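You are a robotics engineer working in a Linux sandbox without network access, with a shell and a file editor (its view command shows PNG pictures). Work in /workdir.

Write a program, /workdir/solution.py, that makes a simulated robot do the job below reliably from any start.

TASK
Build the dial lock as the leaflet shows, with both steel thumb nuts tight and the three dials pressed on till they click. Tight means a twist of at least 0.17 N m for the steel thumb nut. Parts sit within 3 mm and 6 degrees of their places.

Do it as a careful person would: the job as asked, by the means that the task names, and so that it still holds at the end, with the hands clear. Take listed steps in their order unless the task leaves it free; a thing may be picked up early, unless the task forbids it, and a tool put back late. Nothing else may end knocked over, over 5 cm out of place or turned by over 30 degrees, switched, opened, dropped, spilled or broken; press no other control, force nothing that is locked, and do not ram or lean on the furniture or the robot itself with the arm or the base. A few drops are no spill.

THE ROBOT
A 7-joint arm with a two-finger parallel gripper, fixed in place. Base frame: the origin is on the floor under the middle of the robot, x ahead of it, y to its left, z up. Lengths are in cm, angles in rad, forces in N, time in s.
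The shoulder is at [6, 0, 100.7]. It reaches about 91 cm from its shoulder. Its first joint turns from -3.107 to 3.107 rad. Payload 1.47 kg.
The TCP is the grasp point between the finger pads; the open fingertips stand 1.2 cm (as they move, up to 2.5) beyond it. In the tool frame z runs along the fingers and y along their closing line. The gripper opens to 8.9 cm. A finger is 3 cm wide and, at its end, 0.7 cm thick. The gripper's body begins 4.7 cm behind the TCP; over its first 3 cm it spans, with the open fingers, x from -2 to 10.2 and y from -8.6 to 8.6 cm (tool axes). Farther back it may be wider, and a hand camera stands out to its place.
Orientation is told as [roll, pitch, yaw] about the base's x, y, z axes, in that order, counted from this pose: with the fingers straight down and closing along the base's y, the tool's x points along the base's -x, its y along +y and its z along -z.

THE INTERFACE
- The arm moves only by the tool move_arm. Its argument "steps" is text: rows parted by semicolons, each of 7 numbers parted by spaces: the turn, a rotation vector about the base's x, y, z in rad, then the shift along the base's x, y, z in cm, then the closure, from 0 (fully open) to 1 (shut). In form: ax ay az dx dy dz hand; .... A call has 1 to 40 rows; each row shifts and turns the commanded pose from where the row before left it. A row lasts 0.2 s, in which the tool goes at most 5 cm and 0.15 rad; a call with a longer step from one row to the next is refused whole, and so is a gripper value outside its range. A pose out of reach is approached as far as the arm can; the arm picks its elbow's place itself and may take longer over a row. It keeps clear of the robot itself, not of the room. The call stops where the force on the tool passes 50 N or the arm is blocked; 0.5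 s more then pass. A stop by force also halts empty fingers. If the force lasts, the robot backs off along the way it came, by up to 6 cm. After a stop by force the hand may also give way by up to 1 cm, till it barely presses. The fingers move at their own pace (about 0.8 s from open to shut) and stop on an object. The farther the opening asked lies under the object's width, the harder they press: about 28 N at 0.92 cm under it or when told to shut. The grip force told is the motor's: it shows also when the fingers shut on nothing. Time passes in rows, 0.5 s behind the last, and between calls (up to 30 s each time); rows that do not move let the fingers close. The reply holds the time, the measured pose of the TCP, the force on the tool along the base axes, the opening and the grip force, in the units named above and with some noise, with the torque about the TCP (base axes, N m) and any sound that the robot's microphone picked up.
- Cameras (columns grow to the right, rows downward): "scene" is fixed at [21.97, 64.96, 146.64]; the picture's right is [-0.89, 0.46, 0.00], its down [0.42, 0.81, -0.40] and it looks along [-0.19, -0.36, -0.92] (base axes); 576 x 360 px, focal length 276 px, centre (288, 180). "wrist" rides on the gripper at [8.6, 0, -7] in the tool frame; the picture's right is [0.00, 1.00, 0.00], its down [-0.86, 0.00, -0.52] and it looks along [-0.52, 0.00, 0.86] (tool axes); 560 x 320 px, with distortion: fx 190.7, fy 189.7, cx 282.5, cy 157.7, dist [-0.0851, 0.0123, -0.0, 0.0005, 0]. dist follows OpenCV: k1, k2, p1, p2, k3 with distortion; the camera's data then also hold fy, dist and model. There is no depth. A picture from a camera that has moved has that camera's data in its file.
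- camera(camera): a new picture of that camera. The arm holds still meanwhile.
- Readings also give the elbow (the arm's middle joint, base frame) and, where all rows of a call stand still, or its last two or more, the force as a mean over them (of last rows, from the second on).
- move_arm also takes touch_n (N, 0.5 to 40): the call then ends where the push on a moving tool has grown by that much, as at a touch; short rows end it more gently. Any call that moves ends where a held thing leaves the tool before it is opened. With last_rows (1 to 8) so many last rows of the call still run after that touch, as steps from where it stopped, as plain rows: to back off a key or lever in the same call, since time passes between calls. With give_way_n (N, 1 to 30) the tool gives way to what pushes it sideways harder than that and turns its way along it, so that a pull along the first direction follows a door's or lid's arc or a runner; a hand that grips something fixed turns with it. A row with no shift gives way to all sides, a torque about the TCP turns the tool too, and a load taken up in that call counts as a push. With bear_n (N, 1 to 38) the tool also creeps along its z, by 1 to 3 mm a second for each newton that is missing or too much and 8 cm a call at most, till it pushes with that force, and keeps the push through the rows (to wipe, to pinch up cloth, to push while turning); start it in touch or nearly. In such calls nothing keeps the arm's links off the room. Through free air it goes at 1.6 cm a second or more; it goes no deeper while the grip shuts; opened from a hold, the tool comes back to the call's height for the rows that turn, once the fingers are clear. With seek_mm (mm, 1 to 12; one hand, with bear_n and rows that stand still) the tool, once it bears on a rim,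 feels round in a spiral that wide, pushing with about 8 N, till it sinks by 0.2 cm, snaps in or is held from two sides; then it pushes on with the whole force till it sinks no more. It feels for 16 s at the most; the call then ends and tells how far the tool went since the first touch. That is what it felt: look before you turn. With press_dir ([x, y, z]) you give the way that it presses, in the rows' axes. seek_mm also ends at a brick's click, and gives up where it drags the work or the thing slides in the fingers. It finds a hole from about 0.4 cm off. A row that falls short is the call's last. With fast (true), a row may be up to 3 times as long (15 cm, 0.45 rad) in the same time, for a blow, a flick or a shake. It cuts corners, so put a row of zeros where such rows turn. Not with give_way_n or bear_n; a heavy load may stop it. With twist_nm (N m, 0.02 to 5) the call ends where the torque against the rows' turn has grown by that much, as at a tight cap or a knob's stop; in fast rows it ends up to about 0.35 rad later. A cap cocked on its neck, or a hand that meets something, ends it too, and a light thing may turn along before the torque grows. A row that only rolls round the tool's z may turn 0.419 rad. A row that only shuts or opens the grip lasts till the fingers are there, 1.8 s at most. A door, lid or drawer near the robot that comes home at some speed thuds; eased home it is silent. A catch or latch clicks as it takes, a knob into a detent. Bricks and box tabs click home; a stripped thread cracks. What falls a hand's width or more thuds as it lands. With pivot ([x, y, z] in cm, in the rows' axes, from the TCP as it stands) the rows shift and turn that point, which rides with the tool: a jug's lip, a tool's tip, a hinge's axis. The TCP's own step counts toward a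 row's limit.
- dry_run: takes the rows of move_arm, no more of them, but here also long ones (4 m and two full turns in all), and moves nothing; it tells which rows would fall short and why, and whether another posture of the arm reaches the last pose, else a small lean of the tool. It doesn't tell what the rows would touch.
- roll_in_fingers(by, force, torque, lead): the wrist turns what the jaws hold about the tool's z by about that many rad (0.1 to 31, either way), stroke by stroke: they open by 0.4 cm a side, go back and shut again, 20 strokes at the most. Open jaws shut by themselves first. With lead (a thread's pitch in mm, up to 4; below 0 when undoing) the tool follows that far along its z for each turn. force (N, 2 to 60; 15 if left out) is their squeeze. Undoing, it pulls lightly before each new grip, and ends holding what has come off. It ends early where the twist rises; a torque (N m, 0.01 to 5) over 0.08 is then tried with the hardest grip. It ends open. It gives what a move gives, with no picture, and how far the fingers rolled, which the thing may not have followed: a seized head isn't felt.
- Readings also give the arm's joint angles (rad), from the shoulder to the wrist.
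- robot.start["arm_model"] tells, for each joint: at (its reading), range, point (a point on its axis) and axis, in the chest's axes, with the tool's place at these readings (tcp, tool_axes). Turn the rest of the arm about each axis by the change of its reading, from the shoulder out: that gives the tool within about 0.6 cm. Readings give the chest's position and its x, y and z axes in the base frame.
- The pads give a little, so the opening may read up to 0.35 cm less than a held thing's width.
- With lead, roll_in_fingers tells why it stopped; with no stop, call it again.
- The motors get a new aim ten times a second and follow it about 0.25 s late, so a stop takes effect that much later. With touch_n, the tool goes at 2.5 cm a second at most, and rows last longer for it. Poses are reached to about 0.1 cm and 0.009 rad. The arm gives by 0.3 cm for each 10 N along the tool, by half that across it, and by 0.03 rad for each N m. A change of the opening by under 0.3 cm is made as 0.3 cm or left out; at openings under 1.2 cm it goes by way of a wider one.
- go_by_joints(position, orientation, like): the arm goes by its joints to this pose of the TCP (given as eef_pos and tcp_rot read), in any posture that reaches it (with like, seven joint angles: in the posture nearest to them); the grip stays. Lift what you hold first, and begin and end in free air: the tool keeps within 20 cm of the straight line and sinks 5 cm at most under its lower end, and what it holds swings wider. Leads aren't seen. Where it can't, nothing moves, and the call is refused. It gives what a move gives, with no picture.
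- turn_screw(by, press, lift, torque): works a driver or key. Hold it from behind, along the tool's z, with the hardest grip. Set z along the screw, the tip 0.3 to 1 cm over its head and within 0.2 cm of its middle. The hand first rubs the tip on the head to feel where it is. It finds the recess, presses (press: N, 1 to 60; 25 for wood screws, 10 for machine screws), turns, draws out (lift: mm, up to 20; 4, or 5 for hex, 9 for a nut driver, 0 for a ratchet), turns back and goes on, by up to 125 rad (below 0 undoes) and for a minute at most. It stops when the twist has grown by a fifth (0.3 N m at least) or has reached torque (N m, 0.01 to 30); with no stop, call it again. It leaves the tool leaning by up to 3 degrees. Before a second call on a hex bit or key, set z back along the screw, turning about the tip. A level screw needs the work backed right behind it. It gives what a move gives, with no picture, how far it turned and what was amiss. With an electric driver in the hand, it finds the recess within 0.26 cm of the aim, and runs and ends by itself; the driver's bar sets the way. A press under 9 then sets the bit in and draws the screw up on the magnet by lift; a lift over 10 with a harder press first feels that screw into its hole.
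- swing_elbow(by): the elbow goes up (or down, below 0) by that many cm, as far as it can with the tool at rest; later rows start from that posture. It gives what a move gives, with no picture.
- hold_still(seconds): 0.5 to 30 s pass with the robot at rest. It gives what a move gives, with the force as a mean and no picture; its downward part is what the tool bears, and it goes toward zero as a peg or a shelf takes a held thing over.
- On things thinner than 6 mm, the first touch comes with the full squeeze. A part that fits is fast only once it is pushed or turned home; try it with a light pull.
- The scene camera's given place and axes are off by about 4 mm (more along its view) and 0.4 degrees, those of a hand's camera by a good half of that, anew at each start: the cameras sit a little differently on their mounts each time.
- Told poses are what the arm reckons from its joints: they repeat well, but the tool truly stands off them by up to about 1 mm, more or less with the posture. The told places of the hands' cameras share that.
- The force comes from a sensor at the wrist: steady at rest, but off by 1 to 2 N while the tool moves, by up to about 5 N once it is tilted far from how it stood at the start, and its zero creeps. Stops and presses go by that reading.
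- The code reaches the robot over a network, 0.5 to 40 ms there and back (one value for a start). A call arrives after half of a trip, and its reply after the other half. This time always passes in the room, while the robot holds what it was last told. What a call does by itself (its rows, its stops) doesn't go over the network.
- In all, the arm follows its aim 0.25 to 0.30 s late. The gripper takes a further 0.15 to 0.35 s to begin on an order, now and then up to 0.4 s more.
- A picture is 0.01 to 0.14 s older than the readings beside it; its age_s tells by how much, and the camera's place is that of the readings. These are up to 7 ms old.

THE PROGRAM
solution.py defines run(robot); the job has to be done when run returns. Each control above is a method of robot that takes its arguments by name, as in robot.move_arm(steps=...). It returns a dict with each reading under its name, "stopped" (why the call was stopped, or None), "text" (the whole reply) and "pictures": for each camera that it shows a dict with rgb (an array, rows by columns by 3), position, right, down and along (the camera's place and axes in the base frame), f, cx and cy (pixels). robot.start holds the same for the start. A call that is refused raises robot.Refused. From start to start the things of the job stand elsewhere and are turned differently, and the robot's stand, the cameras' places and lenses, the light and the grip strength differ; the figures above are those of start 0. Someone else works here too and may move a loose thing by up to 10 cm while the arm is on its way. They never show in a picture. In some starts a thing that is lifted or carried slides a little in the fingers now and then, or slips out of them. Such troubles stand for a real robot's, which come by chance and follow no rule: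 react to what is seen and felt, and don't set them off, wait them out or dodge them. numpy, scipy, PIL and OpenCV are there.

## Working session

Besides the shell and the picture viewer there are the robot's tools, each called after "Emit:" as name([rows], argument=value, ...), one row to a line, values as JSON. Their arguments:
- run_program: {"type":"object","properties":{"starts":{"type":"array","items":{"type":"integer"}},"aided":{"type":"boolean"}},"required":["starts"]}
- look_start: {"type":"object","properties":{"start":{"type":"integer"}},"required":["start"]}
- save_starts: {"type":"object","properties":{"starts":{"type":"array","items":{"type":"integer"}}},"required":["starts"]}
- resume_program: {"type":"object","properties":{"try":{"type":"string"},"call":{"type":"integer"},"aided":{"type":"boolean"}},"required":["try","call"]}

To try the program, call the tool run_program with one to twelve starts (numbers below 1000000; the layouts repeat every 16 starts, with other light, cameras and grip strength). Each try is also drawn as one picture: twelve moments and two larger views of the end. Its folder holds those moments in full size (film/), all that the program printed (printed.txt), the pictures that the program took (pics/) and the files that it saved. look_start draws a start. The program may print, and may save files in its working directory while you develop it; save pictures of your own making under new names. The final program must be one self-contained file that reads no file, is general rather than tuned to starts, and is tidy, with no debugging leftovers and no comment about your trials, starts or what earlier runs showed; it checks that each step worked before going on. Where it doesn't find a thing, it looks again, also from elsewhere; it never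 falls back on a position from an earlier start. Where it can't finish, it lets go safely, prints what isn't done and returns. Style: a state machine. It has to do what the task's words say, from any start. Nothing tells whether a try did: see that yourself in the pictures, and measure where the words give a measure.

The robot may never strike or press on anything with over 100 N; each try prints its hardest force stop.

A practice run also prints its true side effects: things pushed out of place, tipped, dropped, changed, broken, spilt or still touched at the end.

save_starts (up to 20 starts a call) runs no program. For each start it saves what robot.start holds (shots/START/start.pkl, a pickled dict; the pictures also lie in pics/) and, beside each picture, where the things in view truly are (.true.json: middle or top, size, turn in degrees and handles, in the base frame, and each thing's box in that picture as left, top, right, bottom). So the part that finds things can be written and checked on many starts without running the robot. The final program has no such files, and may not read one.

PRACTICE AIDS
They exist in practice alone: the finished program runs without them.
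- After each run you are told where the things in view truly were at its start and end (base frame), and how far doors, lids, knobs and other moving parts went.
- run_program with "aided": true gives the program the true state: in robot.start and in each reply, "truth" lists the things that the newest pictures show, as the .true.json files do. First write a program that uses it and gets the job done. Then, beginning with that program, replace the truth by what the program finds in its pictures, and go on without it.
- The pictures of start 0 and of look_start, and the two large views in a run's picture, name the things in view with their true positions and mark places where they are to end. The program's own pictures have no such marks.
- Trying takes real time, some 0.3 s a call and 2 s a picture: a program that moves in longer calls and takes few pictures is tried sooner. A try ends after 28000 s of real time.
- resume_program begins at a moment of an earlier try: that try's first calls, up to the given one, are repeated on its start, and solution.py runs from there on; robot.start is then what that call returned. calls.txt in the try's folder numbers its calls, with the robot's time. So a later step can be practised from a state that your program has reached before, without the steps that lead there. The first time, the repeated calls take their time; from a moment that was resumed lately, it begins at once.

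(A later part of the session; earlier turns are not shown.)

```bash
cd /workdir && cat src/g_job.py
```

```text
# ---------------------------------------------------------------- the job

CARRY = 7.8         # things and fingertips travel this high over the table, clear of the built lock
LOOK_TILT = 0.3
TIPPING = (-0.35, 1.05)     # the tool's tilts before and after a righting stroke
MOST_ATTEMPTS = 12  # at one step
THREAD_TURNS = 6.0  # from the start of a stud's thread to the cover


class Trouble(Exception):
    """The job can't go on."""


@dataclass
class Sighting:
    pattern: Pattern
    pose: Pose
    score: float
    name: str = None            # known once it has been seen from close by


@dataclass
class Hold:
    """A part in the fingers."""
    kind: Kind
    offset: np.ndarray          # its frame's origin in the tool frame
    turn: float                 # the tool's heading in its frame
    tilt: float
    origin: Pose                # where it was taken from
    width: float = 0.0

    @classmethod
    def planned(cls, kind, part, turn, shift, tilt, tips):
        """A tilted finger stands on one corner, which is put close to the part's middle."""
        corner = np.array([-0.45 if tilt else shift - 1.5, 0.0, tips]) @ Stance(UP, 0.0, tilt).axes
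        return cls(kind, (-1.5, 0.0, fingertip(kind.grip)) - corner, turn, tilt, part)

    def stance_for(self, pose):
        return Stance.with_point(self.offset, pose.at, pose.yaw + self.turn, self.tilt)


def stroke_stances(kind, pose, heights, level):
    """A righting stroke about a point at that level. At its ends' heights a corner of the fingers meets the table."""
    ups = np.array([Stance(UP, 0.0, tilt).axes[2] for tilt in TIPPING])
    lowest = (corners((1.5, -1.5), [0.0], [fingertip(kind.grip)]) * ups).sum(axis=1)
    x, z = np.linalg.solve(ups[:, ::2], lowest + heights - 0.05)
    return [Stance.with_point((x, 0.0, z), pose.at + level * UP, pose.yaw + np.pi / 2, tilt)
            for tilt in np.linspace(*TIPPING, 5)]


class Job:
    """A state machine: each state is a method that returns the next state, or None at the end."""

    def __init__(self, robot):
        self.robot = robot
        self.arm = Arm(robot)
        self.steps = list(STEPS)        # those still to do
        self.lock = self.chart = self.hold = None
        self.kind = self.part = self.view = None    # the part last found: how and where it lies, and its picture
        self.rest = None                # where the cover was first taken from
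        self.before = None              # a picture of the lock from before this step
        self.sightings = []
        self.blocked = []               # stances in which the fingers met something on their way down
        self.doubts = []
        self.surveys = self.attempts = 0

    def run(self):
        state = self.find_case
        while state:
            note('state', name=state.__name__, job=self)
            try:
                state = state()
            except (Trouble, self.robot.Refused) as trouble:
                print("Stopped:", trouble)
                state = None if state == self.withdraw else self.withdraw
        for line in self.doubts + [f"Not done: {step}" for step in self.steps] or ["The dial lock is built."]:
            print(line)

    # ---- helpers

    @property
    def step(self):
        return self.steps[0]

    @property
    def table(self):
        return self.lock.at[2] if self.lock else TABLE

    def seat(self, height, step=None):
        step = step or self.step
        return Pose(self.lock.world((step.x, step.y, height)), self.lock.yaw)

    def fits(self, stance, opening=FULL_OPENING):
        return stance.reachable() and (self.chart is None or self.chart.clears(stance, opening))

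    def travel(self, goal, clearance=CARRY):
        """Rises, crosses over and sinks to the goal, in front of the leaflets. Gives why it was stopped."""
        start = self.arm.stance
        under = -(start.axes @ self.hold.offset)[2] if self.hold else 0.0
        level = self.table + clearance + max(under, 2.6)
        up, over = (end.shifted(max(level - end.at[2], 0.0) * UP) for end in (start, goal))
        way = [up, over]
        for limit in (4.0, -2.0, -8.0) if self.chart else ():
            path = [stance for first, second in zip(way, way[1:]) for stance in between(first, second, 3.0)]
            if all(self.chart.clears(stance, self.arm.opening) for stance in path[:-1]):
                break
            back = along(self.lock.yaw - np.pi / 2)
            way = [up, *(end.shifted(max(self.lock.local(end.at)[1] - limit, 0.0) * back) for end in (up, over)),
                   over]
        return self.arm.go(*way, goal, step=2.0 if self.hold else 4.0)

    def arrive(self, goal):
        """Travels to the goal, in a second go if need be, and tells whether the tool stands there."""
        return not (self.travel(goal) and self.travel(goal)) and self.arm.settle(goal)

    def look_from(self, eye, headings, tilts=(LOOK_TILT, 0.5, 0.65, 0.0)):
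        """A picture with the camera at that place, in the first stance that fits; None if none does."""
        if self.arm.awry:
            self.arm.unfold(azimuth(eye))
        for heading in headings:
            for tilt in tilts:
                stance = Stance.with_point(CAMERA, eye, heading, tilt)
                self.arm.aim_opening(FULL_OPENING)
                if self.fits(stance) and not self.travel(stance):
                    return self.arm.look()
        return None

    def look_down_on(self, pose, kind):
        """A picture from straight over a part, with a long part lying across it."""
        outward = azimuth(pose.at)
        if kind.round:
            headings = outward + np.array([0.0, 0.8, -0.8, 1.6, -1.6, 2.3, -2.3])
        else:
            across = pose.yaw + np.pi / 2 + np.array([0.0, np.pi])
            across = across[np.argsort(abs(wrap(across - outward)))]
            headings = np.r_[across, across + 0.6, across - 0.6, outward]
        height = 19.0 if kind.round else 22.0
        return self.look_from(pose.at * FLAT + (self.table + height) * UP, headings)

    def look_over_lock(self):
        return self.look_from(self.lock.world(26.0 * UP), [self.lock.yaw + np.pi / 2])

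    def survey_from(self, angle, radius, swing=0.0):
        eye = SHOULDER * FLAT + radius * along(angle) + (self.table + 39.0) * UP
        return self.look_from(eye, [angle + swing], [NADIR_TILT])

    def note_sightings(self, view):
        """Adds what this picture shows of the table and of the parts still wanted."""
        if view is None:
            return
        self.chart.add(view)
        wanted = {step.kind.pattern for step in self.steps}
        for pattern in wanted:
            for score, pose in search(view, pattern, self.lock.at, 46.0, cell=0.3):
                x, y, _ = abs(self.lock.local(pose.at))
                if (x < 14.0 and y < 5.0) or self.chart.height[self.chart.cells(pose.at)] > 6.0:
                    continue
                same = [old for old in self.sightings if old.pattern is pattern and apart(old.pose.at, pose.at) < 2.2]
                if not same:
                    self.sightings.append(Sighting(pattern, pose, score))
                elif score > same[0].score and not same[0].name:
                    same[0].pose, same[0].score = pose, score

    def examine(self, guess):
        """Looks from close by at what lies there. Tells whether it is the part wanted."""
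        kind = self.step.kind
        for _ in range(3):
            view = self.look_down_on(guess, kind)
            hits = search(view, kind.pattern, guess.at * FLAT + self.table * UP, 4.0, cell=0.15) if view else []
            if not hits:
                return False
            before, guess = guess, min(hits, key=lambda hit: apart(hit[1].at, guess.at) - 2 * hit[0])[1]
            if apart(before.at, guess.at) < (1.5 if kind.round else 0.9) and abs(np.sin(before.yaw - guess.yaw)) < 0.3:
                break
        alike = [other for other in KINDS if other.pattern is kind.pattern and other in {s.kind for s in self.steps}]
        found, pose = identify(view, alike, guess, self.table)
        if found is LEANING_COVER and not self.support(pose):
            return False
        if found and found.name == kind.name:
            self.kind, self.part, self.view = found, pose, view
            self.chart.add(view)
            return True
        if found:
            self.sightings.append(Sighting(kind.pattern, pose, 1.0, found.name))
        return False

    def support(self, pose):
        """What a cover that has fallen there may lean on: the lock or the place it came from. None if neither."""
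        near = [other for other in (self.lock, self.rest) if self.rest and np.all(abs(pose.local(other.at)) < (22, 10, 9))]
        return min(near, key=lambda other: abs(pose.local(other.at)[1]), default=None)

    def holding(self):
        return abs(self.arm.opening - self.hold.width) < 0.3

    # ---- states: getting to know the table

    def find_case(self):
        self.arm.aim_opening(FULL_OPENING)
        self.arm.unfold(0.5)
        best = (0.0, None)
        for angle, radius in [(0.6, 40), (0.0, 38), (1.1, 40), (-0.6, 40), (0.6, 48), (0.0, 48), (1.7, 40), (-1.2, 40)]:
            view = self.survey_from(angle, radius)
            ahead = SHOULDER * FLAT + 52.0 * along(angle) + TABLE * UP
            hits = search(view, CASE, ahead, 34.0, cell=0.3) if view else []
            best = max([best] + hits, key=lambda hit: hit[0])
            note('case', score=best[0], pose=best[1])
            if best[0] > 0.5:
                break
        pose = best[1]
        if pose is None:
            raise Trouble("the lock's case was not found")
        facing = np.cos(pose.yaw + np.pi / 2 - azimuth(pose.at)) > 0
        self.lock = Pose(pose.at, wrap(pose.yaw if facing else pose.yaw + np.pi))
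        self.chart = Chart(self.lock)
        for turn in (-0.55, 0.55, 0.0):
            self.note_sightings(self.survey_from(azimuth(pose.at) + turn, 36.0))
        note('chart', job=self)
        return self.measure_case

    def measure_case(self):
        """Views of the tray from opposite sides tell both its place and the camera's on its mount."""
        views = []
        for x, swing, tilt, height in [(-5.0, 1.57, LOOK_TILT, 19.0), (-8.0, 1.57, 0.0, 17.0),
                                       (0.0, 0.0, LOOK_TILT, 19.0), (0.0, 0.0, 0.0, 17.0),
                                       (8.0, -1.57, 0.0, 17.0), (5.0, -1.57, LOOK_TILT, 19.0)]:
            view = self.look_from(self.lock.world((x, 0.0, height)), [self.lock.yaw + np.pi / 2 + swing], [tilt])
            views += [view] if view else []
        self.lock, share = calibrate(views, self.lock)
        note('lock', pose=self.lock, share=share, mount=self.arm.mount, views=len(views))
        if share < 0.6:
            raise Trouble("the lock's case could not be measured")
        return self.begin_step

    def begin_step(self):
        if not self.steps:
            return self.withdraw
        self.surveys = self.attempts = 0
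        self.before = self.look_over_lock()
        return self.find_part

    def survey(self):
        """Looks over the table again, each time from another place."""
        places = [(-0.3, 50, 0.0), (0.3, 50, 0.0), (0.3, 40, -1.5), (-0.3, 40, 1.5), (0.0, 36, 0.0),
                  (-0.55, 36, 0.0), (0.55, 36, 0.0), (-0.9, 42, 0.0), (0.9, 42, 0.0)]
        if self.surveys >= 2 * len(places):
            raise Trouble(f"no {self.step.kind.name} was found")
        turn, radius, swing = places[self.surveys % len(places)]
        self.surveys += 1
        self.note_sightings(self.survey_from(azimuth(self.lock.at) + turn, radius, swing))
        return self.find_part

    def find_part(self):
        """Examines the likeliest sighting from close by."""
        kind = self.step.kind
        options = [seen for seen in self.sightings if seen.pattern is kind.pattern and seen.name in (None, kind.name)
                   and self.chart.table[self.chart.cells(seen.pose.at)]]
        if not options:
            return self.survey
        sighting = max(options, key=lambda seen: (seen.name == kind.name, seen.score))
        self.sightings = [seen for seen in self.sightings if seen is not sighting]
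        return self.pick if self.examine(sighting.pose) else self.find_part

    # ---- states: handling a part

    def crowding(self, heading, shift, gap):
        """The share of the room under the fingers that the picture doesn't show as bare table."""
        kind = self.kind
        across = kind.grip / 2 + np.linspace(0, gap + 1.4, 12)
        spots = corners(shift + np.linspace(-1.9, 1.9, 20), np.r_[across, -across], [0.0])
        spots = Pose(self.part.at * FLAT + self.table * UP, heading).world(spots)
        x, y, _ = self.part.local(spots).T
        length, width = 1.12 * np.array(kind.size[:2]) + 0.5
        own = ring(0, width / 2)(x, y) if kind.round else box(length, width)(x, y)
        return np.mean((self.view.sample("wood", spots) < 0.4) & self.chart.table[self.chart.cells(spots)] & ~own)

    def failures(self, stance):
        """How often a grip like this has failed."""
        return sum(apart(old.at, stance.at) < 0.3 and abs(np.sin(old.heading - stance.heading)) < 0.3
                   for old in self.blocked)

    def plan_hold(self):
        """The best way to take the part: (hold, gap of the fingers, whether it can go straight to its place)."""
        kind, part = self.kind, self.part
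        tips = max(kind.tips, self.table + 0.2 - part.at[2])
        turns, grips = kind.headings, [(shift, 0.0) for shift in (0.0, 0.45, -0.45, 0.9, -0.9)]
        if kind.round or kind is BAR:
            turns += tuple(np.radians(np.arange(2.5, 360, 5)))
        if kind is not COVER:
            grips += [(0.0, tilt) for tilt in (0.2, 0.35, 0.5, 0.65, 0.8)]
        plans = []
        for turn, (shift, tilt) in product(turns, grips):
            hold = Hold.planned(kind, part, turn, shift, tilt, tips)
            stance = hold.stance_for(part)
            if not (self.fits(stance, kind.grip + 1.2) and stance.shifted(3.0 * UP).reachable()):
                continue
            placing = self.placing_hold(hold).stance_for(self.seat(self.step.home))
            direct = (tilt == 0 and not kind.strokes and (kind.round or turn in kind.headings)
                      and self.fits(placing, kind.grip + 2))
            cost = 0.1 * abs(stance.swing) + 0.5 * abs(shift) + (0.15 * abs(placing.swing) if direct else 1.5 + tilt)
            cost += 10 * self.failures(stance)
            plans += [(cost + 60 * self.crowding(stance.heading, shift, gap) - gap, hold, gap, direct)
                      for gap in (0.6, 0.35)]
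        if not plans:
            raise Trouble(f"the {kind.name} is out of reach")
        note('plan', best=min(plans, key=lambda plan: plan[0]))
        return min(plans, key=lambda plan: plan[0])[1:]

    @staticmethod
    def placing_hold(hold):
        """Where a part's turn doesn't matter, it is put down with the fingers closing along its place's x."""
        return replace(hold, turn=np.pi / 2) if hold.kind.round and hold.kind not in WHEELS else hold

    def look_again(self, pose):
        self.hold = None
        self.sightings.append(Sighting(self.step.kind.pattern, pose, 1.0, self.step.kind.name))
        return self.find_part

    def count_attempt(self):
        self.attempts += 1
        if self.attempts > MOST_ATTEMPTS:
            raise Trouble(f"the {self.step.kind.name} could not be put in place")

    def pick(self):
        kind, arm = self.kind, self.arm
        if kind is LEANING_COVER:
            return self.drag_cover
        self.count_attempt()
        hold, gap, direct = self.plan_hold()
        stance = hold.stance_for(self.part)
        above = stance.shifted((kind.size[2] - kind.tips + 2.2) * UP)
        arm.aim_opening(kind.grip + 2 * gap)
        if not self.arrive(above):
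            self.blocked.append(stance)
            return self.pick
        view = arm.look()
        if kind is NUT and upturned(view, self.part):
            hold.kind, direct = UPTURNED_NUT, False
        if kind.edges and not still_there(view, hold.kind, self.part):
            return self.look_again(self.part)
        if arm.go(stance, step=0.4, touch_n=5.0):
            if arm.at[2] > stance.at[2] + 0.3:
                self.blocked.append(stance)
                arm.go(above)
                return self.drag_cover if kind is COVER and self.support(self.part) else self.look_again(self.part)
            arm.go(arm.stance.shifted(0.25 * UP))
        arm.open_to(0.0)
        if abs(arm.opening - kind.grip) > 0.3:
            arm.open_to(kind.grip + 2 * gap)
            return self.look_again(self.part)
        # The pads centre the part between them; in the other directions it stays where it was seen.
        hold.offset = (self.part.at - arm.at) @ arm.axes * (1, 0, 1)
        hold.width = arm.opening
        self.hold = self.placing_hold(hold)
        self.rest = self.rest or (self.part if kind is COVER else None)
        note('held', hold=hold, view=arm.look())
        return self.bring if direct else self.bring_nearer

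    def bring_nearer(self):
        """Chooses a bare spot for a part that was awkward to take, or that has to be stood up."""
        hold, kind, skyline = self.hold, self.hold.kind, self.chart.skyline()
        turns = np.array([0.0, 0.4, -0.4, 0.8, -0.8, 1.2, -1.2]) - (np.pi / 2 if kind.strokes else hold.turn)
        for pose in self.chart.free_poses(self.arm.at, max(kind.size[0] - kind.size[1], 0.0), turns):
            stances = [stance for heights in kind.strokes for stance in stroke_stances(kind, pose, heights, 1.5)[::4]]
            if (all(stance.reachable() and self.chart.clears(stance, kind.grip, skyline) for stance in stances)
                    and self.fits(hold.stance_for(pose)) and self.fits(Stance(pose.at + 3 * UP, azimuth(pose.at)))):
                note('spot', pose=pose, swing=pose.yaw + np.pi / 2 - azimuth(pose.at))
                hold.origin = pose
                return self.set_down
        raise Trouble("there is no bare spot on the table")

    def set_down(self):
        """Puts the part on the table; over bare table it is hardly lifted for that."""
        hold, arm = self.hold, self.arm
        stance = hold.stance_for(hold.origin)
        way = np.linspace(arm.at + arm.axes @ hold.offset, hold.origin.at, 30)
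        room = self.chart.room()[self.chart.cells(way)][apart(way, way[0]) > 6.5]
        low = hold.kind.round and self.underside() < 1.0 and np.all(room > 3.2)
        self.travel(stance.shifted((1.0 if low else 1.8) * UP), 0.8 if low else CARRY)
        if not self.holding():
            return self.dropped
        arm.touch_down(self.underside() - (hold.origin.at[2] - self.table) + 1.8, force=3.0, step=0.1)
        arm.open_to(hold.width + 1.2)
        self.kind, self.part, self.hold = hold.kind, hold.origin, None
        return self.stand_up if hold.kind.strokes else self.look_again(self.part)

    def stand_up(self):
        """Tips a fallen part back onto its foot, with a new grip for each stroke."""
        kind, arm = self.kind, self.arm
        for heights in kind.strokes:
            stroke = stroke_stances(kind, self.part, heights, 3.6)
            if not self.arrive(stroke[0]):
                break
            arm.touch_down(4.0 - heights[0])
            arm.go(arm.stance.shifted(0.1 * UP))
            arm.open_to(0.0)
            note('gripped', width=arm.opening, high=arm.at[2] - stroke[0].at[2] + 3.6)
            if abs(arm.opening - kind.grip) < 0.3 and not arm.go(*stroke, step=1.0):
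                arm.touch_down(3.0, force=3.0, step=0.12)
            note('tipped', width=arm.opening, high=arm.at[2] - stroke[-1].at[2] + 3.6)
            arm.open_to(kind.grip + 1.4)
        return self.look_again(self.part)

    def dropped(self):
        """Looks for a part that has left the fingers."""
        note('dropped', job=self)
        where, self.hold = self.arm.at, None
        self.note_sightings(self.survey_from(azimuth(where), min(apart(where, SHOULDER), 56.0)))
        return self.find_stray

    def find_stray(self):
        """Looks whether the part has come to lie on the lock or against it."""
        after = self.look_over_lock()
        stray = new_thing(self.before, after, self.lock) if self.before and after else None
        note('stray', pose=stray)
        if stray is None:
            return self.find_part
        if relief(self.lock.local(stray.at)) == 0 and self.examine(stray) and apart(self.part.at, stray.at) < 2.5:
            return self.pick
        self.part = stray
        return self.drag_cover if self.step.kind is COVER else self.salvage

    def drag_cover(self):
        """Draws the cover sideways off what it leans on, with the shut fingertips."""
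        self.count_attempt()
        arm, part = self.arm, self.part
        away = np.copysign(5.5, -part.local((self.support(part) or self.lock).at)[1]) * along(part.yaw + np.pi / 2)
        stance = min((Stance(part.at * FLAT + (self.table + CARRY + 2.6) * UP, part.yaw + turn) for turn in (0, np.pi)),
                     key=lambda option: abs(option.swing))
        if not self.chart.table[self.chart.cells(part.at + 1.5 * away)]:
            raise Trouble("the cover can't be freed")
        arm.aim_opening(0.0)
        if self.arrive(stance) and arm.touch_down(CARRY, step=0.3):
            arm.go(arm.stance.shifted(away), step=0.25, bear_n=6.0, touch_n=20.0)
            arm.take(arm.reply)
        note('dragged', by=arm.at - stance.at, force=arm.force)
        return self.look_again(Pose(arm.at, part.yaw))

    def plan_salvage(self, opening):
        """The stance for taking a stray part in which the fingers close on the least of the lock."""
        kind, part = self.step.kind, self.part
        posts = [(step, 0.4 if step in self.steps else step.kind.grip / 2 + 0.1)
                 for step in STEPS if step.kind is not COVER]
        swept = corners(np.linspace(-1.6, 1.6, 17), np.linspace(-1, 1, 33) * (opening / 2 + 0.9), [0.0])
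        plans = []
        for turn, shift in product(np.radians(np.arange(0, 360, 15)) if kind.round else (0.0, np.pi),
                                   np.linspace(-1, 1, 5) * (1.2 if kind.round else 3.0)):
            middle = Pose(part.at + shift * along(part.yaw + turn), part.yaw + turn)
            spots = self.lock.local(middle.world(swept))
            stance = Stance(middle.at * FLAT + (self.table + relief(spots).max() + 2.7) * UP, middle.yaw)
            caught = sum(np.sum(apart(spots, (step.x, step.y, 0.0)) < radius) for step, radius in posts)
            cost = np.sqrt(caught) + 3 * relief(spots).max() + abs(shift) + 10 * self.failures(stance)
            plans += [(cost + 0.1 * abs(stance.swing), stance)] if self.fits(stance, opening) else []
        if not plans:
            raise Trouble(f"the {kind.name} is out of reach")
        return min(plans, key=lambda plan: plan[0])[1]

    def salvage(self):
        """Takes a stray part as it lies; a light pull tells that nothing fixed is in the grip."""
        self.count_attempt()
        kind, arm = self.step.kind, self.arm
        opening = max(kind.size[1], kind.size[2]) + 1.6
        stance = self.plan_salvage(opening)
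        self.blocked.append(stance)
        arm.aim_opening(opening)
        if not self.arrive(stance.shifted((self.table + CARRY + 3.0 - stance.at[2]) * UP)):
            return self.find_stray
        if arm.go(stance, step=0.4, touch_n=3.0):
            arm.go(arm.stance.shifted(0.25 * UP))
        arm.open_to(0.0)
        note('grabbed', width=arm.opening, over=arm.at[2] - stance.at[2], at=self.lock.local(arm.at), heading=stance.heading - self.lock.yaw)
        if arm.opening < 0.75 or arm.go(arm.stance.shifted(3.0 * UP), step=0.2, touch_n=5.0):
            arm.open_to(opening)
            return self.find_stray
        self.hold = Hold(kind, 4.0 * UP, 0.0, 0.0, self.part, arm.opening)
        return self.bring_nearer

    def bring(self):
        stance = self.hold.stance_for(self.seat(self.step.entry + 1.6))
        there = self.arrive(stance)
        if not self.holding():
            return self.dropped
        note('over', hold=self.hold, view=self.arm.look())
        return self.insert if there else self.bring_nearer

    def underside(self):
        """The height of the held part's underside over the table, if it has not slid in the fingers."""
        return (self.arm.at + self.arm.axes @ self.hold.offset)[2] - self.table

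    def insert(self):
        """Lowers the part; if it bears too soon, feels for its seat."""
        step, arm = self.step, self.arm
        arm.heard = ""
        for reach in (3, 6):
            arm.touch_down(self.underside() - step.release + 0.15)
            note('down', left=self.underside() - step.release)
            found = self.holding() and self.underside() > step.release + 0.2 and arm.seek(reach)
            note('sought', left=self.underside() - step.release, found=found)
            if not self.holding():
                return self.dropped
            if found or self.underside() <= step.release + 0.2:
                return self.let_go
            above = self.hold.stance_for(self.seat(step.entry + 1.6))
            arm.go(arm.stance.shifted((above.at[2] - arm.at[2]) * UP), above, step=1.0)
            if not arm.settle(above):
                break
        return self.set_down

    def let_go(self):
        kind = self.step.kind
        self.arm.open_to(kind.grip + 0.8)
        self.hold = None
        return {NUT: self.tighten, DIAL: self.press}.get(kind, self.check)

    def tighten(self):
        """Spins the nut down its stud till the twist is reached; one that binds early is backed off."""
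        arm, turns = self.arm, 0.0
        stance = replace(arm.stance, at=self.seat(self.step.release + 0.1 + fingertip(NUT.grip)).at)
        for _ in range(9):
            arm.open_to(NUT.grip + 1.2)
            arm.go(stance)
            turns += arm.roll(3.0)
            note('tight', turned=turns * 2 * np.pi, text=arm.reply['stopped'])
            if "twist" in (arm.reply["stopped"] or ""):
                if turns > THREAD_TURNS - 1.5:
                    return self.check
                turns -= arm.roll(-1.0)
            elif turns > THREAD_TURNS + 4:
                break
        self.doubts.append(f"Not done: {self.step} did not come tight on its seat")
        return self.check

    def press(self):
        """Pushes the dial home with the shut fingertips."""
        arm = self.arm
        above = self.seat(self.step.home + DIAL.size[2] + fingertip(0.0) + 0.9)
        for heading in (0.0, 0.8, -0.8):
            if "snap" in arm.heard:
                return self.check
            arm.go(Stance(above.at, above.yaw + np.pi / 2 + heading))
            arm.open_to(0.0)
            arm.press_till_click()
        if "snap" not in arm.heard:
            self.doubts.append(f"Not done: {self.step} was not heard to click")
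        return self.check

    def check(self):
        """Looks whether the part sits in its place: first aslant, which also tells its height."""
        step, arm = self.step, self.arm
        seat = self.seat(step.home)
        arm.go(arm.stance.shifted((self.table + 13.5 - arm.at[2]) * UP))
        for aside, tilt in ((8.6, 0.0), (4.0, 0.2), (0.0, LOOK_TILT)):
            view = self.look_from(seat.world((0.0, aside, 20.5 - step.home)), [seat.yaw + np.pi / 2], [tilt])
            if not view:
                continue
            pose, share = fit(view, seat, OUTLINES[step.kind], turning=not step.kind.round)
            note('placed', share=share, off=seat.local(pose.at))
            if share > 0.35 and apart(pose.at, seat.at) < 0.2 + 0.015 * aside:
                self.part = Pose(pose.at, notch_yaw(view, pose, step.kind, 1.2)) if step.kind in WHEELS else seat
                if abs(self.part.yaw - seat.yaw) > 0.06 and self.attempts < MOST_ATTEMPTS:
                    return self.turn_wheel
                self.steps.pop(0)
                return self.begin_step
        return self.find_stray

    def turn_wheel(self):
        """Turns a wheel on its axle till its notch points away from the bar."""
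        step, arm = self.step, self.arm
        self.attempts += 1
        hub = self.seat(step.release + step.kind.tips + fingertip(step.kind.grip))
        stance = Stance(hub.at, self.part.yaw + np.pi / 2)
        arm.aim_opening(step.kind.grip + 1.2)
        if self.arrive(stance.shifted(2.5 * UP)) and not arm.go(stance, step=0.4, touch_n=5.0):
            arm.open_to(0.0)
            arm.go(replace(stance, heading=hub.yaw + np.pi / 2))
            arm.open_to(step.kind.grip + 0.8)
        return self.check

    def withdraw(self):
        """Puts back what is still held and takes the hand clear of the table."""
        if self.hold:
            self.set_down()
        self.arm.go(self.arm.stance.shifted(max(self.table + 14.0 - self.arm.at[2], 0.0) * UP))
        if self.lock:
            self.survey_from(azimuth(self.lock.at), 36.0)
        return None


def run(robot):
    Job(robot).run()
```

```bash
cd /workdir && cat src/a_head.py src/f_arm.py
```

```text
"""Builds the dial lock: three code wheels, locking bar, cover, two thumb nuts, three dials.

Lengths are in cm, angles in rad. The lock's frame has X to the right as seen from the
robot, Y away from it and Z up from the table top. A part's frame lies in its underside.
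"""
from dataclasses import dataclass, replace
from itertools import product, takewhile

import cv2
import numpy as np
from scipy import ndimage, optimize
from scipy.spatial.transform import Rotation

UP = np.array([0.0, 0.0, 1.0])
FLAT = np.array([1.0, 1.0, 0.0])
TABLE = 74.0                      # nominal height of the table top; measured with the case


def wrap(angle):
    return (angle + np.pi) % (2 * np.pi) - np.pi


def ramp(value, low, high):
    return np.clip((value - low) / (high - low), 0.0, 1.0)


def along(angle):
    return np.stack([np.cos(angle), np.sin(angle), np.zeros_like(angle)], axis=-1)


def about_z(angle):
    return Rotation.from_euler("z", angle).as_matrix()


def apart(first, second):
    """The distance of two points as seen from above."""
    return np.linalg.norm((first - second) * FLAT, axis=-1)


def grid(half, cell):
    """Points of a square in the plane z = 0, rows along y."""
    line = np.arange(-round(half / cell), round(half / cell) + 1) * cell
    x, y = np.meshgrid(line, line)
    return np.dstack([x, y, np.zeros_like(x)])


def corners(xs, ys, zs):
    return np.array([(x, y, z) for x in xs for y in ys for z in zs], float)


@dataclass
class Pose:
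    """A place and a turn about the vertical."""
    at: np.ndarray
    yaw: float = 0.0

    def world(self, points):
        return self.at + np.asarray(points, float) @ about_z(self.yaw).T

    def local(self, points):
        return (np.asarray(points, float) - self.at) @ about_z(self.yaw)


# ---------------------------------------------------------------- the hand

SHOULDER = np.array([6.0, 0.0, 100.7])
CAMERA = np.array([8.6, 0.0, -7.0])     # in the tool frame
NADIR_TILT = 0.54                       # at this tilt the camera looks straight down
FULL_OPENING = 8.9


def fingertip(opening):
    """How far the fingertips stand beyond the TCP."""
    return np.sqrt(5.5 ** 2 - ((opening - 1.85) / 2) ** 2) - 3.0


def azimuth(point):
    return np.arctan2(point[1] - SHOULDER[1], point[0] - SHOULDER[0])


@dataclass
class Stance:
    """A pose of the tool. The camera's side faces the heading; a tilt swings the tips that way."""
    at: np.ndarray
    heading: float
    tilt: float = 0.0

    @classmethod
    def with_point(cls, tool_point, place, heading, tilt=0.0):
        """The stance that brings a point of the tool to a place."""
        return cls(place - cls(place, heading, tilt).axes @ tool_point, heading, tilt)

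    @property
    def axes(self):
        return Rotation.from_euler("yz", [-self.tilt, self.heading]).as_matrix() * (1, -1, -1)

    @property
    def swing(self):
        """How far the last joint is turned from its middle."""
        return wrap(self.heading - azimuth(self.at))

    def shifted(self, by):
        return replace(self, at=self.at + by)

    @property
    def wrist(self):
        flange = self.at - 24.7 * self.axes[:, 2]
        inward = (SHOULDER - flange) @ self.axes * FLAT
        return flange + 7.6 * self.axes @ inward / np.linalg.norm(inward)

    def reachable(self):
        return (abs(self.swing) < 2.65 and apart(self.at - 24.7 * self.axes[:, 2], SHOULDER) > 18
                and 15 < np.linalg.norm(self.wrist - SHOULDER) < 64.2)

    def outline(self, opening):
        """Points on those sides of the hand and the wrist that come nearest to the table."""
        hand = np.r_[corners((-1.5, 1.5), (-opening / 2 - 1, opening / 2 + 1), [2.5]),
                     corners((-2.0, 2.0), np.linspace(-8.6, 8.6, 5), [-4.7]),
                     corners((6.0, 10.2), np.linspace(-4.5, 4.5, 4), (-4.7, -9.0)),
                     corners([-6.0], np.linspace(-4.5, 4.5, 4), (-10.0, -13.0, -16.0))]
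        return np.r_[self.at + hand @ self.axes.T, self.wrist + corners((-3.0, 3.0), (-3.0, 3.0), [-5.0])]

# ---------------------------------------------------------------- moving

LEVEL_AXES = np.diag([-1.0, 1.0, -1.0])     # the tool's axes at roll, pitch and yaw 0
OUT_OF_REACH = "out of reach"


def between(start, end, step, start_heading=None):
    """Stances along the straight way to the end, turning so that the last joint stays in range."""
    first = azimuth(start.at) + start.swing if start_heading is None else start_heading
    turn = azimuth(end.at) + end.swing - first
    count = max(np.linalg.norm(end.at - start.at) / step, np.hypot(turn, end.tilt - start.tilt) / 0.11, 0.5)
    shares = np.linspace(0, 1, int(np.ceil(count - 1e-6)) + 1)[1:]
    return [Stance(start.at + share * (end.at - start.at), first + share * turn,
                   start.tilt + share * (end.tilt - start.tilt)) for share in shares]


class Arm:
    """The robot, with the pose that it was last told and the readings of its last reply."""

    def __init__(self, robot):
        self.robot = robot
        self.mount = np.zeros(6)
        self.heard = ""
        self.take(robot.start)
        self.closure = 1.0 if self.squeezing else np.clip(1 - self.opening / FULL_OPENING, 0, 1)

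    def take(self, reply, anew=True):
        """Reads a reply. With anew, the robot goes on from where it stands, not from what it was told."""
        self.reply = reply
        self.at = np.array(reply["eef_pos"], float)
        self.axes = Rotation.from_euler("xyz", reply["tcp_rot"]).as_matrix() @ LEVEL_AXES
        self.opening = float(np.clip(reply["width"], 0, FULL_OPENING))
        self.force = np.array(reply["force"], float)
        self.squeezing = reply["grip_force"] > 5
        self.heard += " ".join(line for line in reply["text"].splitlines() if line.startswith("heard"))
        if anew:
            self.aim, self.aim_axes = self.at, self.axes

    @property
    def stance(self):
        x = self.aim_axes[:, 0]
        return Stance(self.aim, np.arctan2(x[1], x[0]), np.arcsin(x[2]))

    @property
    def awry(self):
        """Whether the elbow or the wrist has swung round, so that the joints' ends lie elsewhere than reckoned."""
        angles = self.reply["joint angles"]
        return abs(angles[2]) > 0.8 or abs(angles[4]) > 1.5

    def _row(self, at, axes):
        turn = Rotation.from_matrix(axes @ self.aim_axes.T).as_rotvec()
        row = " ".join(f"{value:.6f}" for value in (*turn, *(at - self.aim), self.closure))
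        self.aim, self.aim_axes = at, axes
        return row

    def _send(self, path, **options):
        """One call, with a row for each (place, axes). Gives why it was stopped or fell short, or None."""
        reply = self.robot.move_arm(steps=";".join(self._row(*pose) for pose in path), **options)
        stop = reply["stopped"] or (OUT_OF_REACH if OUT_OF_REACH in reply["text"] else None)
        self.take(reply, anew=bool(stop))
        return stop

    def go(self, *stances, step=4.0, **guard):
        """Moves through the stances. Gives why it was stopped or fell short, or None."""
        start = self.stance
        rough = azimuth(start.at) - self.reply["joint angles"][6]
        path = between(start, stances[0], step, rough + wrap(start.heading - rough))
        for first, second in zip(stances, stances[1:]):
            path += between(first, second, step)
        path += [] if guard else path[-1:]
        while path:
            # Turning the tool makes the elbow wander, so long turns are made in parts.
            count = len(list(takewhile(lambda stance: abs(wrap(stance.heading - path[0].heading)) < 0.8, path[:40])))
            stop = self._send([(stance.at, stance.axes) for stance in path[:count]], **guard)
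            path = path[count:]
            if not guard and abs(self.reply["joint angles"][2]) > 0.45:
                self.take(self.robot.swing_elbow(by=15.0), anew=False)
            if stop:
                return stop
        if not guard:
            # A lasting difference between aim and reading is taken up bit by bit.
            lag = Rotation.from_matrix(self.axes @ self.aim_axes.T).as_rotvec()
            self.aim = self.aim + 0.3 * (self.at - self.aim)
            self.aim_axes = Rotation.from_rotvec(0.3 * lag).as_matrix() @ self.aim_axes
        return None

    def unfold(self, angle):
        """Goes high over the table and takes a posture with the elbow up and the wrist's joints in their middles."""
        start = self.stance
        reach = min(apart(start.at, SHOULDER), 50.0)
        high = SHOULDER * FLAT + reach * along(azimuth(start.at)) + max(TABLE + 34.0, start.at[2]) * UP
        self.go(start.shifted(max(TABLE + 12.0 - start.at[2], 0.0) * UP), Stance(high, start.heading))
        stance = Stance(SHOULDER * FLAT + 40.0 * along(angle) + (TABLE + 31.0) * UP, angle, NADIR_TILT)
        angles = Rotation.from_matrix(stance.axes @ LEVEL_AXES).as_euler("xyz")
        try:
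            self.take(self.robot.go_by_joints(position=stance.at.tolist(), orientation=angles.tolist(),
                                              like=[angle, -0.5, 0.0, 2.4, 0.0, 0.7, 0.0]))
        except self.robot.Refused:
            self.go(stance)

    def near(self, stance, distance, angle):
        return (apart(self.at, stance.at) < distance and abs(self.at[2] - stance.at[2]) < 0.3
                and Rotation.from_matrix(self.axes @ stance.axes.T).magnitude() < angle)

    def settle(self, stance):
        """Comes to the stance again and again till the readings agree with it. Tells whether they nearly do."""
        for attempt in range(5):
            if self.near(stance, 0.04, 0.004):
                break
            self.go(Stance(stance.at + 0.4 * UP, stance.heading + 0.04 * (-1) ** attempt, stance.tilt), stance)
        return self.near(stance, 0.15, 0.015)

    def touch_down(self, depth, force=4.0, step=0.15):
        """Sinks by that much at most. Tells whether it was stopped."""
        return bool(self.go(self.stance.shifted(-depth * UP), step=step, touch_n=force))

    def seek(self, millimetres):
        """Feels round for a hole. Tells whether it found one."""
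        stop = self._send([(self.aim, self.aim_axes)] * 3, bear_n=8.0, seek_mm=millimetres)
        self.take(self.reply)
        return "it sank" in (stop or "")

    def press_till_click(self, limit=44.0):
        """Pushes down ever harder, without leaning or pushing sideways. Tells whether it clicked."""
        start, idle = self.stance, self.force
        self.touch_down(1.6, step=0.1)
        for _ in range(24):
            push = self.force - idle
            if "snap" in self.heard or push[2] > limit:
                break
            lean = Rotation.from_matrix(start.axes @ self.axes.T).as_rotvec()
            at = self.aim + 0.03 * push * FLAT - 0.2 * UP
            axes = Rotation.from_rotvec(0.5 * lean).as_matrix() @ self.aim_axes
            stop = self._send([(at, axes)] * 4)
            note('push', force=self.force - idle, at=self.at - start.at, lean=lean)
            if stop:
                break
        self.go(start, step=0.8)
        return "snap" in self.heard

    def roll(self, turns):
        """Turns a nut by so many turns at most, or till it is tight. Gives how many the fingers made."""
        self.take(self.robot.roll_in_fingers(by=2 * np.pi * turns, force=15, torque=0.25, lead=np.sign(turns)))
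        self.aim_opening(self.opening)
        return abs(self.reply.get("fingers rolled", 0.0)) / (2 * np.pi)

    def aim_opening(self, opening):
        """Sets the opening that the fingers take during the next move."""
        self.closure = float(np.clip(1 - opening / FULL_OPENING, 0, 1))

    def open_to(self, opening):
        self.aim_opening(opening)
        self._send([(self.aim, self.aim_axes)])

    def look(self):
        picture = self.robot.camera(camera="wrist")["pictures"]["wrist"]
        note('look', arm=self)
        return View(picture, self.mount, self.at, self.axes, self.opening)
```

```bash
cd /workdir && cat src/b_view.py src/c_search.py src/d_fit.py
```

```text
# ---------------------------------------------------------------- pictures

WOOD_TINT = np.array([0.20, 0.33])      # log(R/G), log(G/B) of the table, roughly
GREY_TINT = np.array([-0.16, -0.30])    # of colourless things, counted from the table's


class View:
    """A wrist picture: its camera model, and its colours measured against the table's."""

    def __init__(self, picture, mount, tcp, tool_axes, opening):
        self.mount = mount              # shift and turn of the camera on its mount
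        self.told_place = np.array(picture["position"], float)
        axes = np.array([picture["right"], picture["down"], picture["along"]], float)
        self.told_axes = Rotation.from_matrix(axes).as_matrix()
        self.focal = np.array([picture["f"], picture.get("fy", picture["f"])])
        self.centre = np.array([picture["cx"], picture["cy"]])
        self.dist = np.array(picture.get("dist", np.zeros(5)), float)
        self.maps = self._colour_maps(picture["rgb"].astype(np.float32) + 8)
        self.maps["seen"] = self._beside_hand(tcp, tool_axes, opening)

    @staticmethod
    def _table_tint(tint):
        """The table's tint at each pixel, as it drifts with the light, and the pixels that have it."""
        wood = WOOD_TINT
        for width in (0.10, 0.07, 0.05):
            near = np.linalg.norm((tint - wood) / (1.0, 1.7), axis=2) < width
            wood = np.median(tint[near], axis=0) if near.any() else wood
        x, y = np.meshgrid(np.linspace(-1, 1, tint.shape[1]), np.linspace(-1, 1, tint.shape[0]))
        basis, drift = np.dstack([np.ones_like(x), x, y]), np.zeros((3, 2))
        for _ in range(6):
            off = tint[::4, ::4] - wood
            used = np.linalg.norm((off - basis[::4, ::4] @ drift - (0.0, 0.02)) / (1.0, 1.7), axis=2) < 0.05
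            rows = basis[::4, ::4][used]
            drift = np.linalg.solve(rows.T @ rows + 20 * np.eye(3), rows.T @ off[used])
        return wood + basis @ drift, near if near.any() else ~near

    def _colour_maps(self, rgb):
        logs = np.log(cv2.GaussianBlur(rgb, (0, 0), 0.6))
        tint = logs[..., :2] - logs[..., 1:]
        wood, is_wood = self._table_tint(tint)
        red, yellow = np.moveaxis(tint - wood, 2, 0)
        light = logs[..., 1] - np.median(logs[..., 1][is_wood])
        grey = np.median(wood[is_wood], axis=0) + GREY_TINT
        balanced = rgb * np.exp([-grey[0], 0.0, grey[1]]) / np.median(rgb[..., 1][is_wood])
        glare = ramp(rgb[..., 1], 245, 258)
        colourless = ramp(yellow, -0.10, -0.22) * ramp(red, -0.42, -0.3) * ramp(red, 0.05, -0.05)
        maps = {
            "wood": ramp(np.hypot(red / 0.15, yellow / 0.26), 1.0, 0.6) * ramp(light, -1.4, -1.1),
            "yellow": np.maximum(ramp(yellow, 0.15, 0.35) * ramp(red, 0.45, 0.3), glare),
            "grey": colourless,
            "greyish": ramp(colourless, 0.1, 0.45),
            "drab": np.maximum(colourless, ramp(light, -0.3, -0.65) * ramp(yellow, -0.05, -0.18)),
            "red": ramp(red, 0.3, 0.55),
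            "blue": ramp(red, -0.24, -0.36) * ramp(yellow, -0.38, -0.55),
            "light": balanced.mean(axis=2),
            "warmth": balanced @ (0.5, 0.5, -1.0),
            "redness": balanced @ (1.0, -1.0, 0.0),
            "blueness": balanced[..., 2],
            "brass": np.where(glare > 0.5, 0.5, balanced @ (0.0, 1.0, -np.exp(-GREY_TINT[1]))),
        }
        return {name: values.astype(np.float32) for name, values in maps.items()}

    def _beside_hand(self, tcp, tool_axes, opening):
        seen = np.ones(self.maps["light"].shape, np.float32)
        half, tip = opening / 2, fingertip(opening)
        finger = np.r_[corners((-1.6, 1.6), (half - 0.1, half + 0.9), [tip + 0.1]),
                       corners((-1.6, 1.6), (half - 0.1, half + 1.9), [tip - 4.0])]
        link = np.r_[corners((-1.9, 1.9), (half, half + 2.6), [tip - 3.6]),
                     corners((-1.9, 1.9), (1.0, 8.6), [-6.0])]
        for piece in (finger, link, finger * (1, -1, 1), link * (1, -1, 1)):
            pixels = self.project(tcp + piece @ tool_axes.T)
            cv2.fillConvexPoly(seen, cv2.convexHull(np.round(pixels).astype(np.int32)), 0)
        seen[round(self.centre[1] + 0.72 * self.focal[1]):] = 0
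        return seen

    def camera(self, mount=None):
        mount = self.mount if mount is None else mount
        return (self.told_place + mount[:3] @ self.told_axes,
                Rotation.from_rotvec(mount[3:]).as_matrix() @ self.told_axes)

    def project(self, points, mount=None):
        place, axes = self.camera(mount)
        ray = (points - place) @ axes.T
        x, y = np.moveaxis(np.clip(ray[..., :2] / np.maximum(ray[..., 2:], 1e-3), -3, 3), -1, 0)
        k1, k2, p1, p2, k3 = self.dist
        r2 = x * x + y * y
        gain = 1 + r2 * (k1 + r2 * (k2 + r2 * k3))
        bent = np.stack([x * gain + 2 * p1 * x * y + p2 * (r2 + 2 * x * x),
                         y * gain + p1 * (r2 + 2 * y * y) + 2 * p2 * x * y], axis=-1)
        return bent * self.focal + self.centre

    def sample(self, name, points):
        """A map's values where these points of the room show; 0 where they are hidden."""
        pixels = self.project(points).astype(np.float32).reshape(len(points), -1, 2)
        values, seen = (cv2.remap(self.maps[key], pixels, None, cv2.INTER_LINEAR)
                        for key in (name, "seen"))
        return (values * (seen > 0.99)).reshape(points.shape[:-1])


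# ---------------------------------------------------------------- finding things by colour

def box(length, width, middle=0.0):
    return lambda x, y: (abs(x) <= length / 2) & (abs(y - middle) <= width / 2)


def frame(length, width, band):
    return lambda x, y: box(length, width)(x, y) & ~box(length - 2 * band, width - 2 * band)(x, y)


def ends(inner, outer, width):
    return lambda x, y: (abs(x) >= inner) & box(2 * outer, width)(x, y)


def ring(inner, outer):
    return lambda x, y: (np.hypot(x, y) >= inner) & (np.hypot(x, y) <= outer)


@dataclass(eq=False)
class Pattern:
    """A look from above: terms of (colour, region, share that rules out, share that is sure)."""
    height: float
    half: float
    yaws: np.ndarray
    terms: list


def disc_pattern(colour, radius, height):
    return Pattern(height, 3.5, np.zeros(1), [
        (colour, ring(0, radius), 0.1, 1.0), (colour, ring(2.3, 3.1), 0.4, 0.1), ("wood", ring(2.0, 2.8), 0.2, 0.7)])


def shape_pattern(colour, height, *boxes):
    """A shape of one colour, made of boxes (length, width, middle), the longest first."""
    def grown(by):
        return lambda x, y: np.any([box(length + by, width + by, middle)(x, y)
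                                    for length, width, middle in boxes], axis=0)

    length = boxes[0][0]
    return Pattern(height, length / 2 + 1.5, np.arange(0, 2 * np.pi, min(0.5 / length, 0.08)),
                   [(colour, box(*sizes), 0.3, 1.0) for sizes in boxes]
                   + [(colour, lambda x, y: grown(1.0)(x, y) & ~grown(0.2)(x, y), 0.5, 0.0)])


HALF_TURN = np.radians(np.arange(0, 180, 2.5))
CASE = Pattern(2.2, 16, HALF_TURN, [
    ("yellow", frame(26.8, 8.8, 1.2), 0.3, 1.0), ("grey", box(22, 4), 0.4, 0.9),
    ("yellow", frame(31, 13, 1.2), 0.5, 0.1)])
DRAB_PLATE = Pattern(1.8, 15, HALF_TURN, [
    ("drab", box(23.0, 5.0), 0.5, 0.92), ("drab", ends(9, 11.3, 5.0), 0.4, 0.9),
    ("wood", frame(27.5, 9.2, 1.0), 0.2, 0.7)])
BRASS_ROD = Pattern(0.7, 10, HALF_TURN, [
    ("yellow", box(14.4, 0.8), 0.4, 1.0), ("yellow", ends(5.5, 7.3, 0.8), 0.3, 0.8),
    ("yellow", ends(8.2, 9.6, 0.8), 0.75, 0.1), ("wood", frame(17, 3.8, 0.7), 0.15, 0.6)])
RED_DISC = disc_pattern("red", 1.5, 0.8)
BLUE_DISC = disc_pattern("blue", 1.5, 0.8)
GREY_DISC = disc_pattern("grey", 1.2, 1.4)


def search(view, pattern, centre, half, cell=0.25):
    """All (score, pose) at which the pattern shows round a point of the table, best first."""
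    points = grid(half + pattern.half, cell) + centre
    maps = {name: view.sample(name, points + pattern.height * UP)
            for name in {term[0] for term in pattern.terms}}
    patch = grid(pattern.half, cell)
    best, best_yaw = np.zeros((2,) + points.shape[:2])
    for yaw in pattern.yaws:
        x, y, _ = np.moveaxis(patch @ about_z(yaw), 2, 0)
        score = 1.0
        for name, region, low, high in pattern.terms:
            mask = region(x, y).astype(np.float32)
            share = cv2.filter2D(maps[name], -1, mask / mask.sum(), borderType=cv2.BORDER_CONSTANT)
            score = score * ramp(share, low, high)
        best_yaw[score > best] = yaw
        best = np.maximum(best, score)
    best = ndimage.gaussian_filter(best, 0.7)
    peaks = (best > 0.25) & (best == ndimage.maximum_filter(best, round(2.5 / cell)))
    peaks &= np.linalg.norm(points - centre, axis=2) <= half
    found = [(best[i, j], Pose(points[i, j], best_yaw[i, j])) for i, j in np.argwhere(peaks)]
    return sorted(found, key=lambda hit: -hit[0])


# ---------------------------------------------------------------- measuring things by their edges

@dataclass
class Edge:
    """Points of a thing's edge, with normals, and the step that a colour makes along them."""
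    points: np.ndarray
    normals: np.ndarray
    colour: str
    step: float
    depth: float = 0.0          # where the side faces the camera, the outline lies so much lower


def circle(radius, height, colour, step, depth=0.0):
    normals = along(np.linspace(0, 2 * np.pi, int(16 + 20 * radius), endpoint=False))
    return Edge(radius * normals + height * UP, normals, colour, step, depth)


def sides(length, width, height, colour, step, depth=0.0):
    """The two long and the two short sides of a rectangle, as two edges."""
    long = corners(np.linspace(-1, 1, 40) * (length / 2 - 0.4), (-width / 2, width / 2), [height])
    short = corners((-length / 2, length / 2), np.linspace(-1, 1, 14) * (width / 2 - 0.25), [height])
    return [Edge(long, np.sign(long) * (0, 1, 0), colour, step, depth),
            Edge(short, np.sign(short) * (1, 0, 0), colour, step, depth)]


def trace(view, pose, edge, span):
    """How far along its normals an edge shows from where it is expected: (offset, found, seen)."""
    cell = 0.025
    offsets = np.arange(-round(span / cell) - 4, round(span / cell) + 5) * cell
    facing = ((pose.local(view.camera()[0]) - edge.points) * edge.normals).sum(axis=1) > 0
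    outline = edge.points - edge.depth * facing[:, None] * UP
    line = outline[:, None] + offsets[:, None] * edge.normals[:, None]
    sideways = 0.06 * np.cross(UP, edge.normals)[:, None]
    points = pose.world(np.stack([line - sideways, line, line + sideways], axis=1))
    seen = view.sample("seen", points).min(axis=(1, 2)) > 0.5
    profile = view.sample(edge.colour, points).mean(axis=1)
    rise = ndimage.gaussian_filter1d(profile, 2.0, axis=1, order=1, mode="nearest") * 10 / edge.step
    peak = rise[:, 4:-4].argmax(axis=1) + 4
    before, top, after = (rise[np.arange(len(peak)), peak + k] for k in (-1, 0, 1))
    found = seen & (top > 1) & (top >= before) & (top >= after)
    between = 0.5 * (after - before) / np.maximum(2 * top - before - after, 1e-6)
    return offsets[peak] + cell * np.clip(between, -0.5, 0.5), found, seen


def fit(view, pose, edges, spans=(0.5, 0.25, 0.15), turning=False):
    """The pose near a guess that suits the edges, and the share of the worst edge that agrees."""
    for span in spans:
        traces = [trace(view, pose, edge, span) for edge in edges]
        offsets, found, seen = (np.concatenate(column) for column in zip(*traces))
        points = np.concatenate([edge.points for edge in edges])
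        normals = np.concatenate([edge.normals for edge in edges])
        which = np.concatenate([np.full(len(edge.points), k) for k, edge in enumerate(edges)])
        # unknowns: shift, turn, and how much wider each edge shows than it is
        rows = np.c_[normals[:, :2], np.cross(points, normals)[:, 2] * turning, np.eye(len(edges))[which]]
        prior = np.diag([1e-2, 1e-2, 1e-2] + [4.0] * len(edges))
        weights = found * 1.0
        for scale in (1.0, 0.5, 0.25, 0.25):
            change = np.linalg.solve(rows.T * weights @ rows + prior, rows.T * weights @ offsets)
            misses = offsets - rows @ change
            weights = found / (1 + (misses / (scale * span)) ** 2) ** 2
        pose = Pose(pose.world((*change[:2], 0.0)), pose.yaw + change[2])
    agrees = found & (abs(misses) < 0.07) & (abs(change[3:][which]) < 0.12)
    shares = [agrees[which == k].sum() / max(seen[which == k].sum(), 0.4 * (which == k).sum())
              for k in range(len(edges))]
    note('fit', grow=change[3:], shares=shares)
    return pose, min(shares)


TRAY = sides(24.0, 5.8, 3.45, "warmth", 0.1)


def calibrate(views, lock):
    """The lock's pose and the camera's place on its mount, from views of the tray's rim."""
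    mount = views[0].mount
    for span in (0.7, 0.3, 0.2):
        marks = []
        for view in views:
            for edge in TRAY:
                offsets, found, _ = trace(view, lock, edge, span)
                points, normals = edge.points[found], edge.normals[found]
                shown = lock.world(points + offsets[found, None] * normals)
                way = view.project(shown + 0.1 * np.cross(UP, normals) @ about_z(lock.yaw).T) - view.project(shown)
                across = way[:, ::-1] * (1, -1) / np.linalg.norm(way, axis=1, keepdims=True)
                marks.append((view, points, normals, view.project(shown), across))

        def misses(x):
            pose = Pose(x[:3], x[3])
            return np.concatenate([
                ((view.project(pose.world(points + x[10] * normals), x[4:10]) - pixels) * across).sum(axis=1)
                for view, points, normals, pixels, across in marks])

        def costs(x):
            miss = misses(x) / (2.5 * span)
            return np.r_[2.5 * span * np.sign(miss) * np.sqrt(np.log1p(miss ** 2)),
                         (x[2] - TABLE) / 0.6, x[4:7] / 0.15, x[7:10] / 0.003, x[10] / 0.02]

        result = optimize.least_squares(costs, np.r_[lock.at, lock.yaw, mount, 0.0], x_scale="jac")
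        lock = Pose(result.x[:3], result.x[3])
        mount[:] = result.x[4:10]
    expected = sum((view.sample("seen", lock.world(edge.points)) > 0.5).sum() for view in views for edge in TRAY)
    return lock, (abs(misses(result.x)) < 0.8).sum() / max(expected, 1)
```

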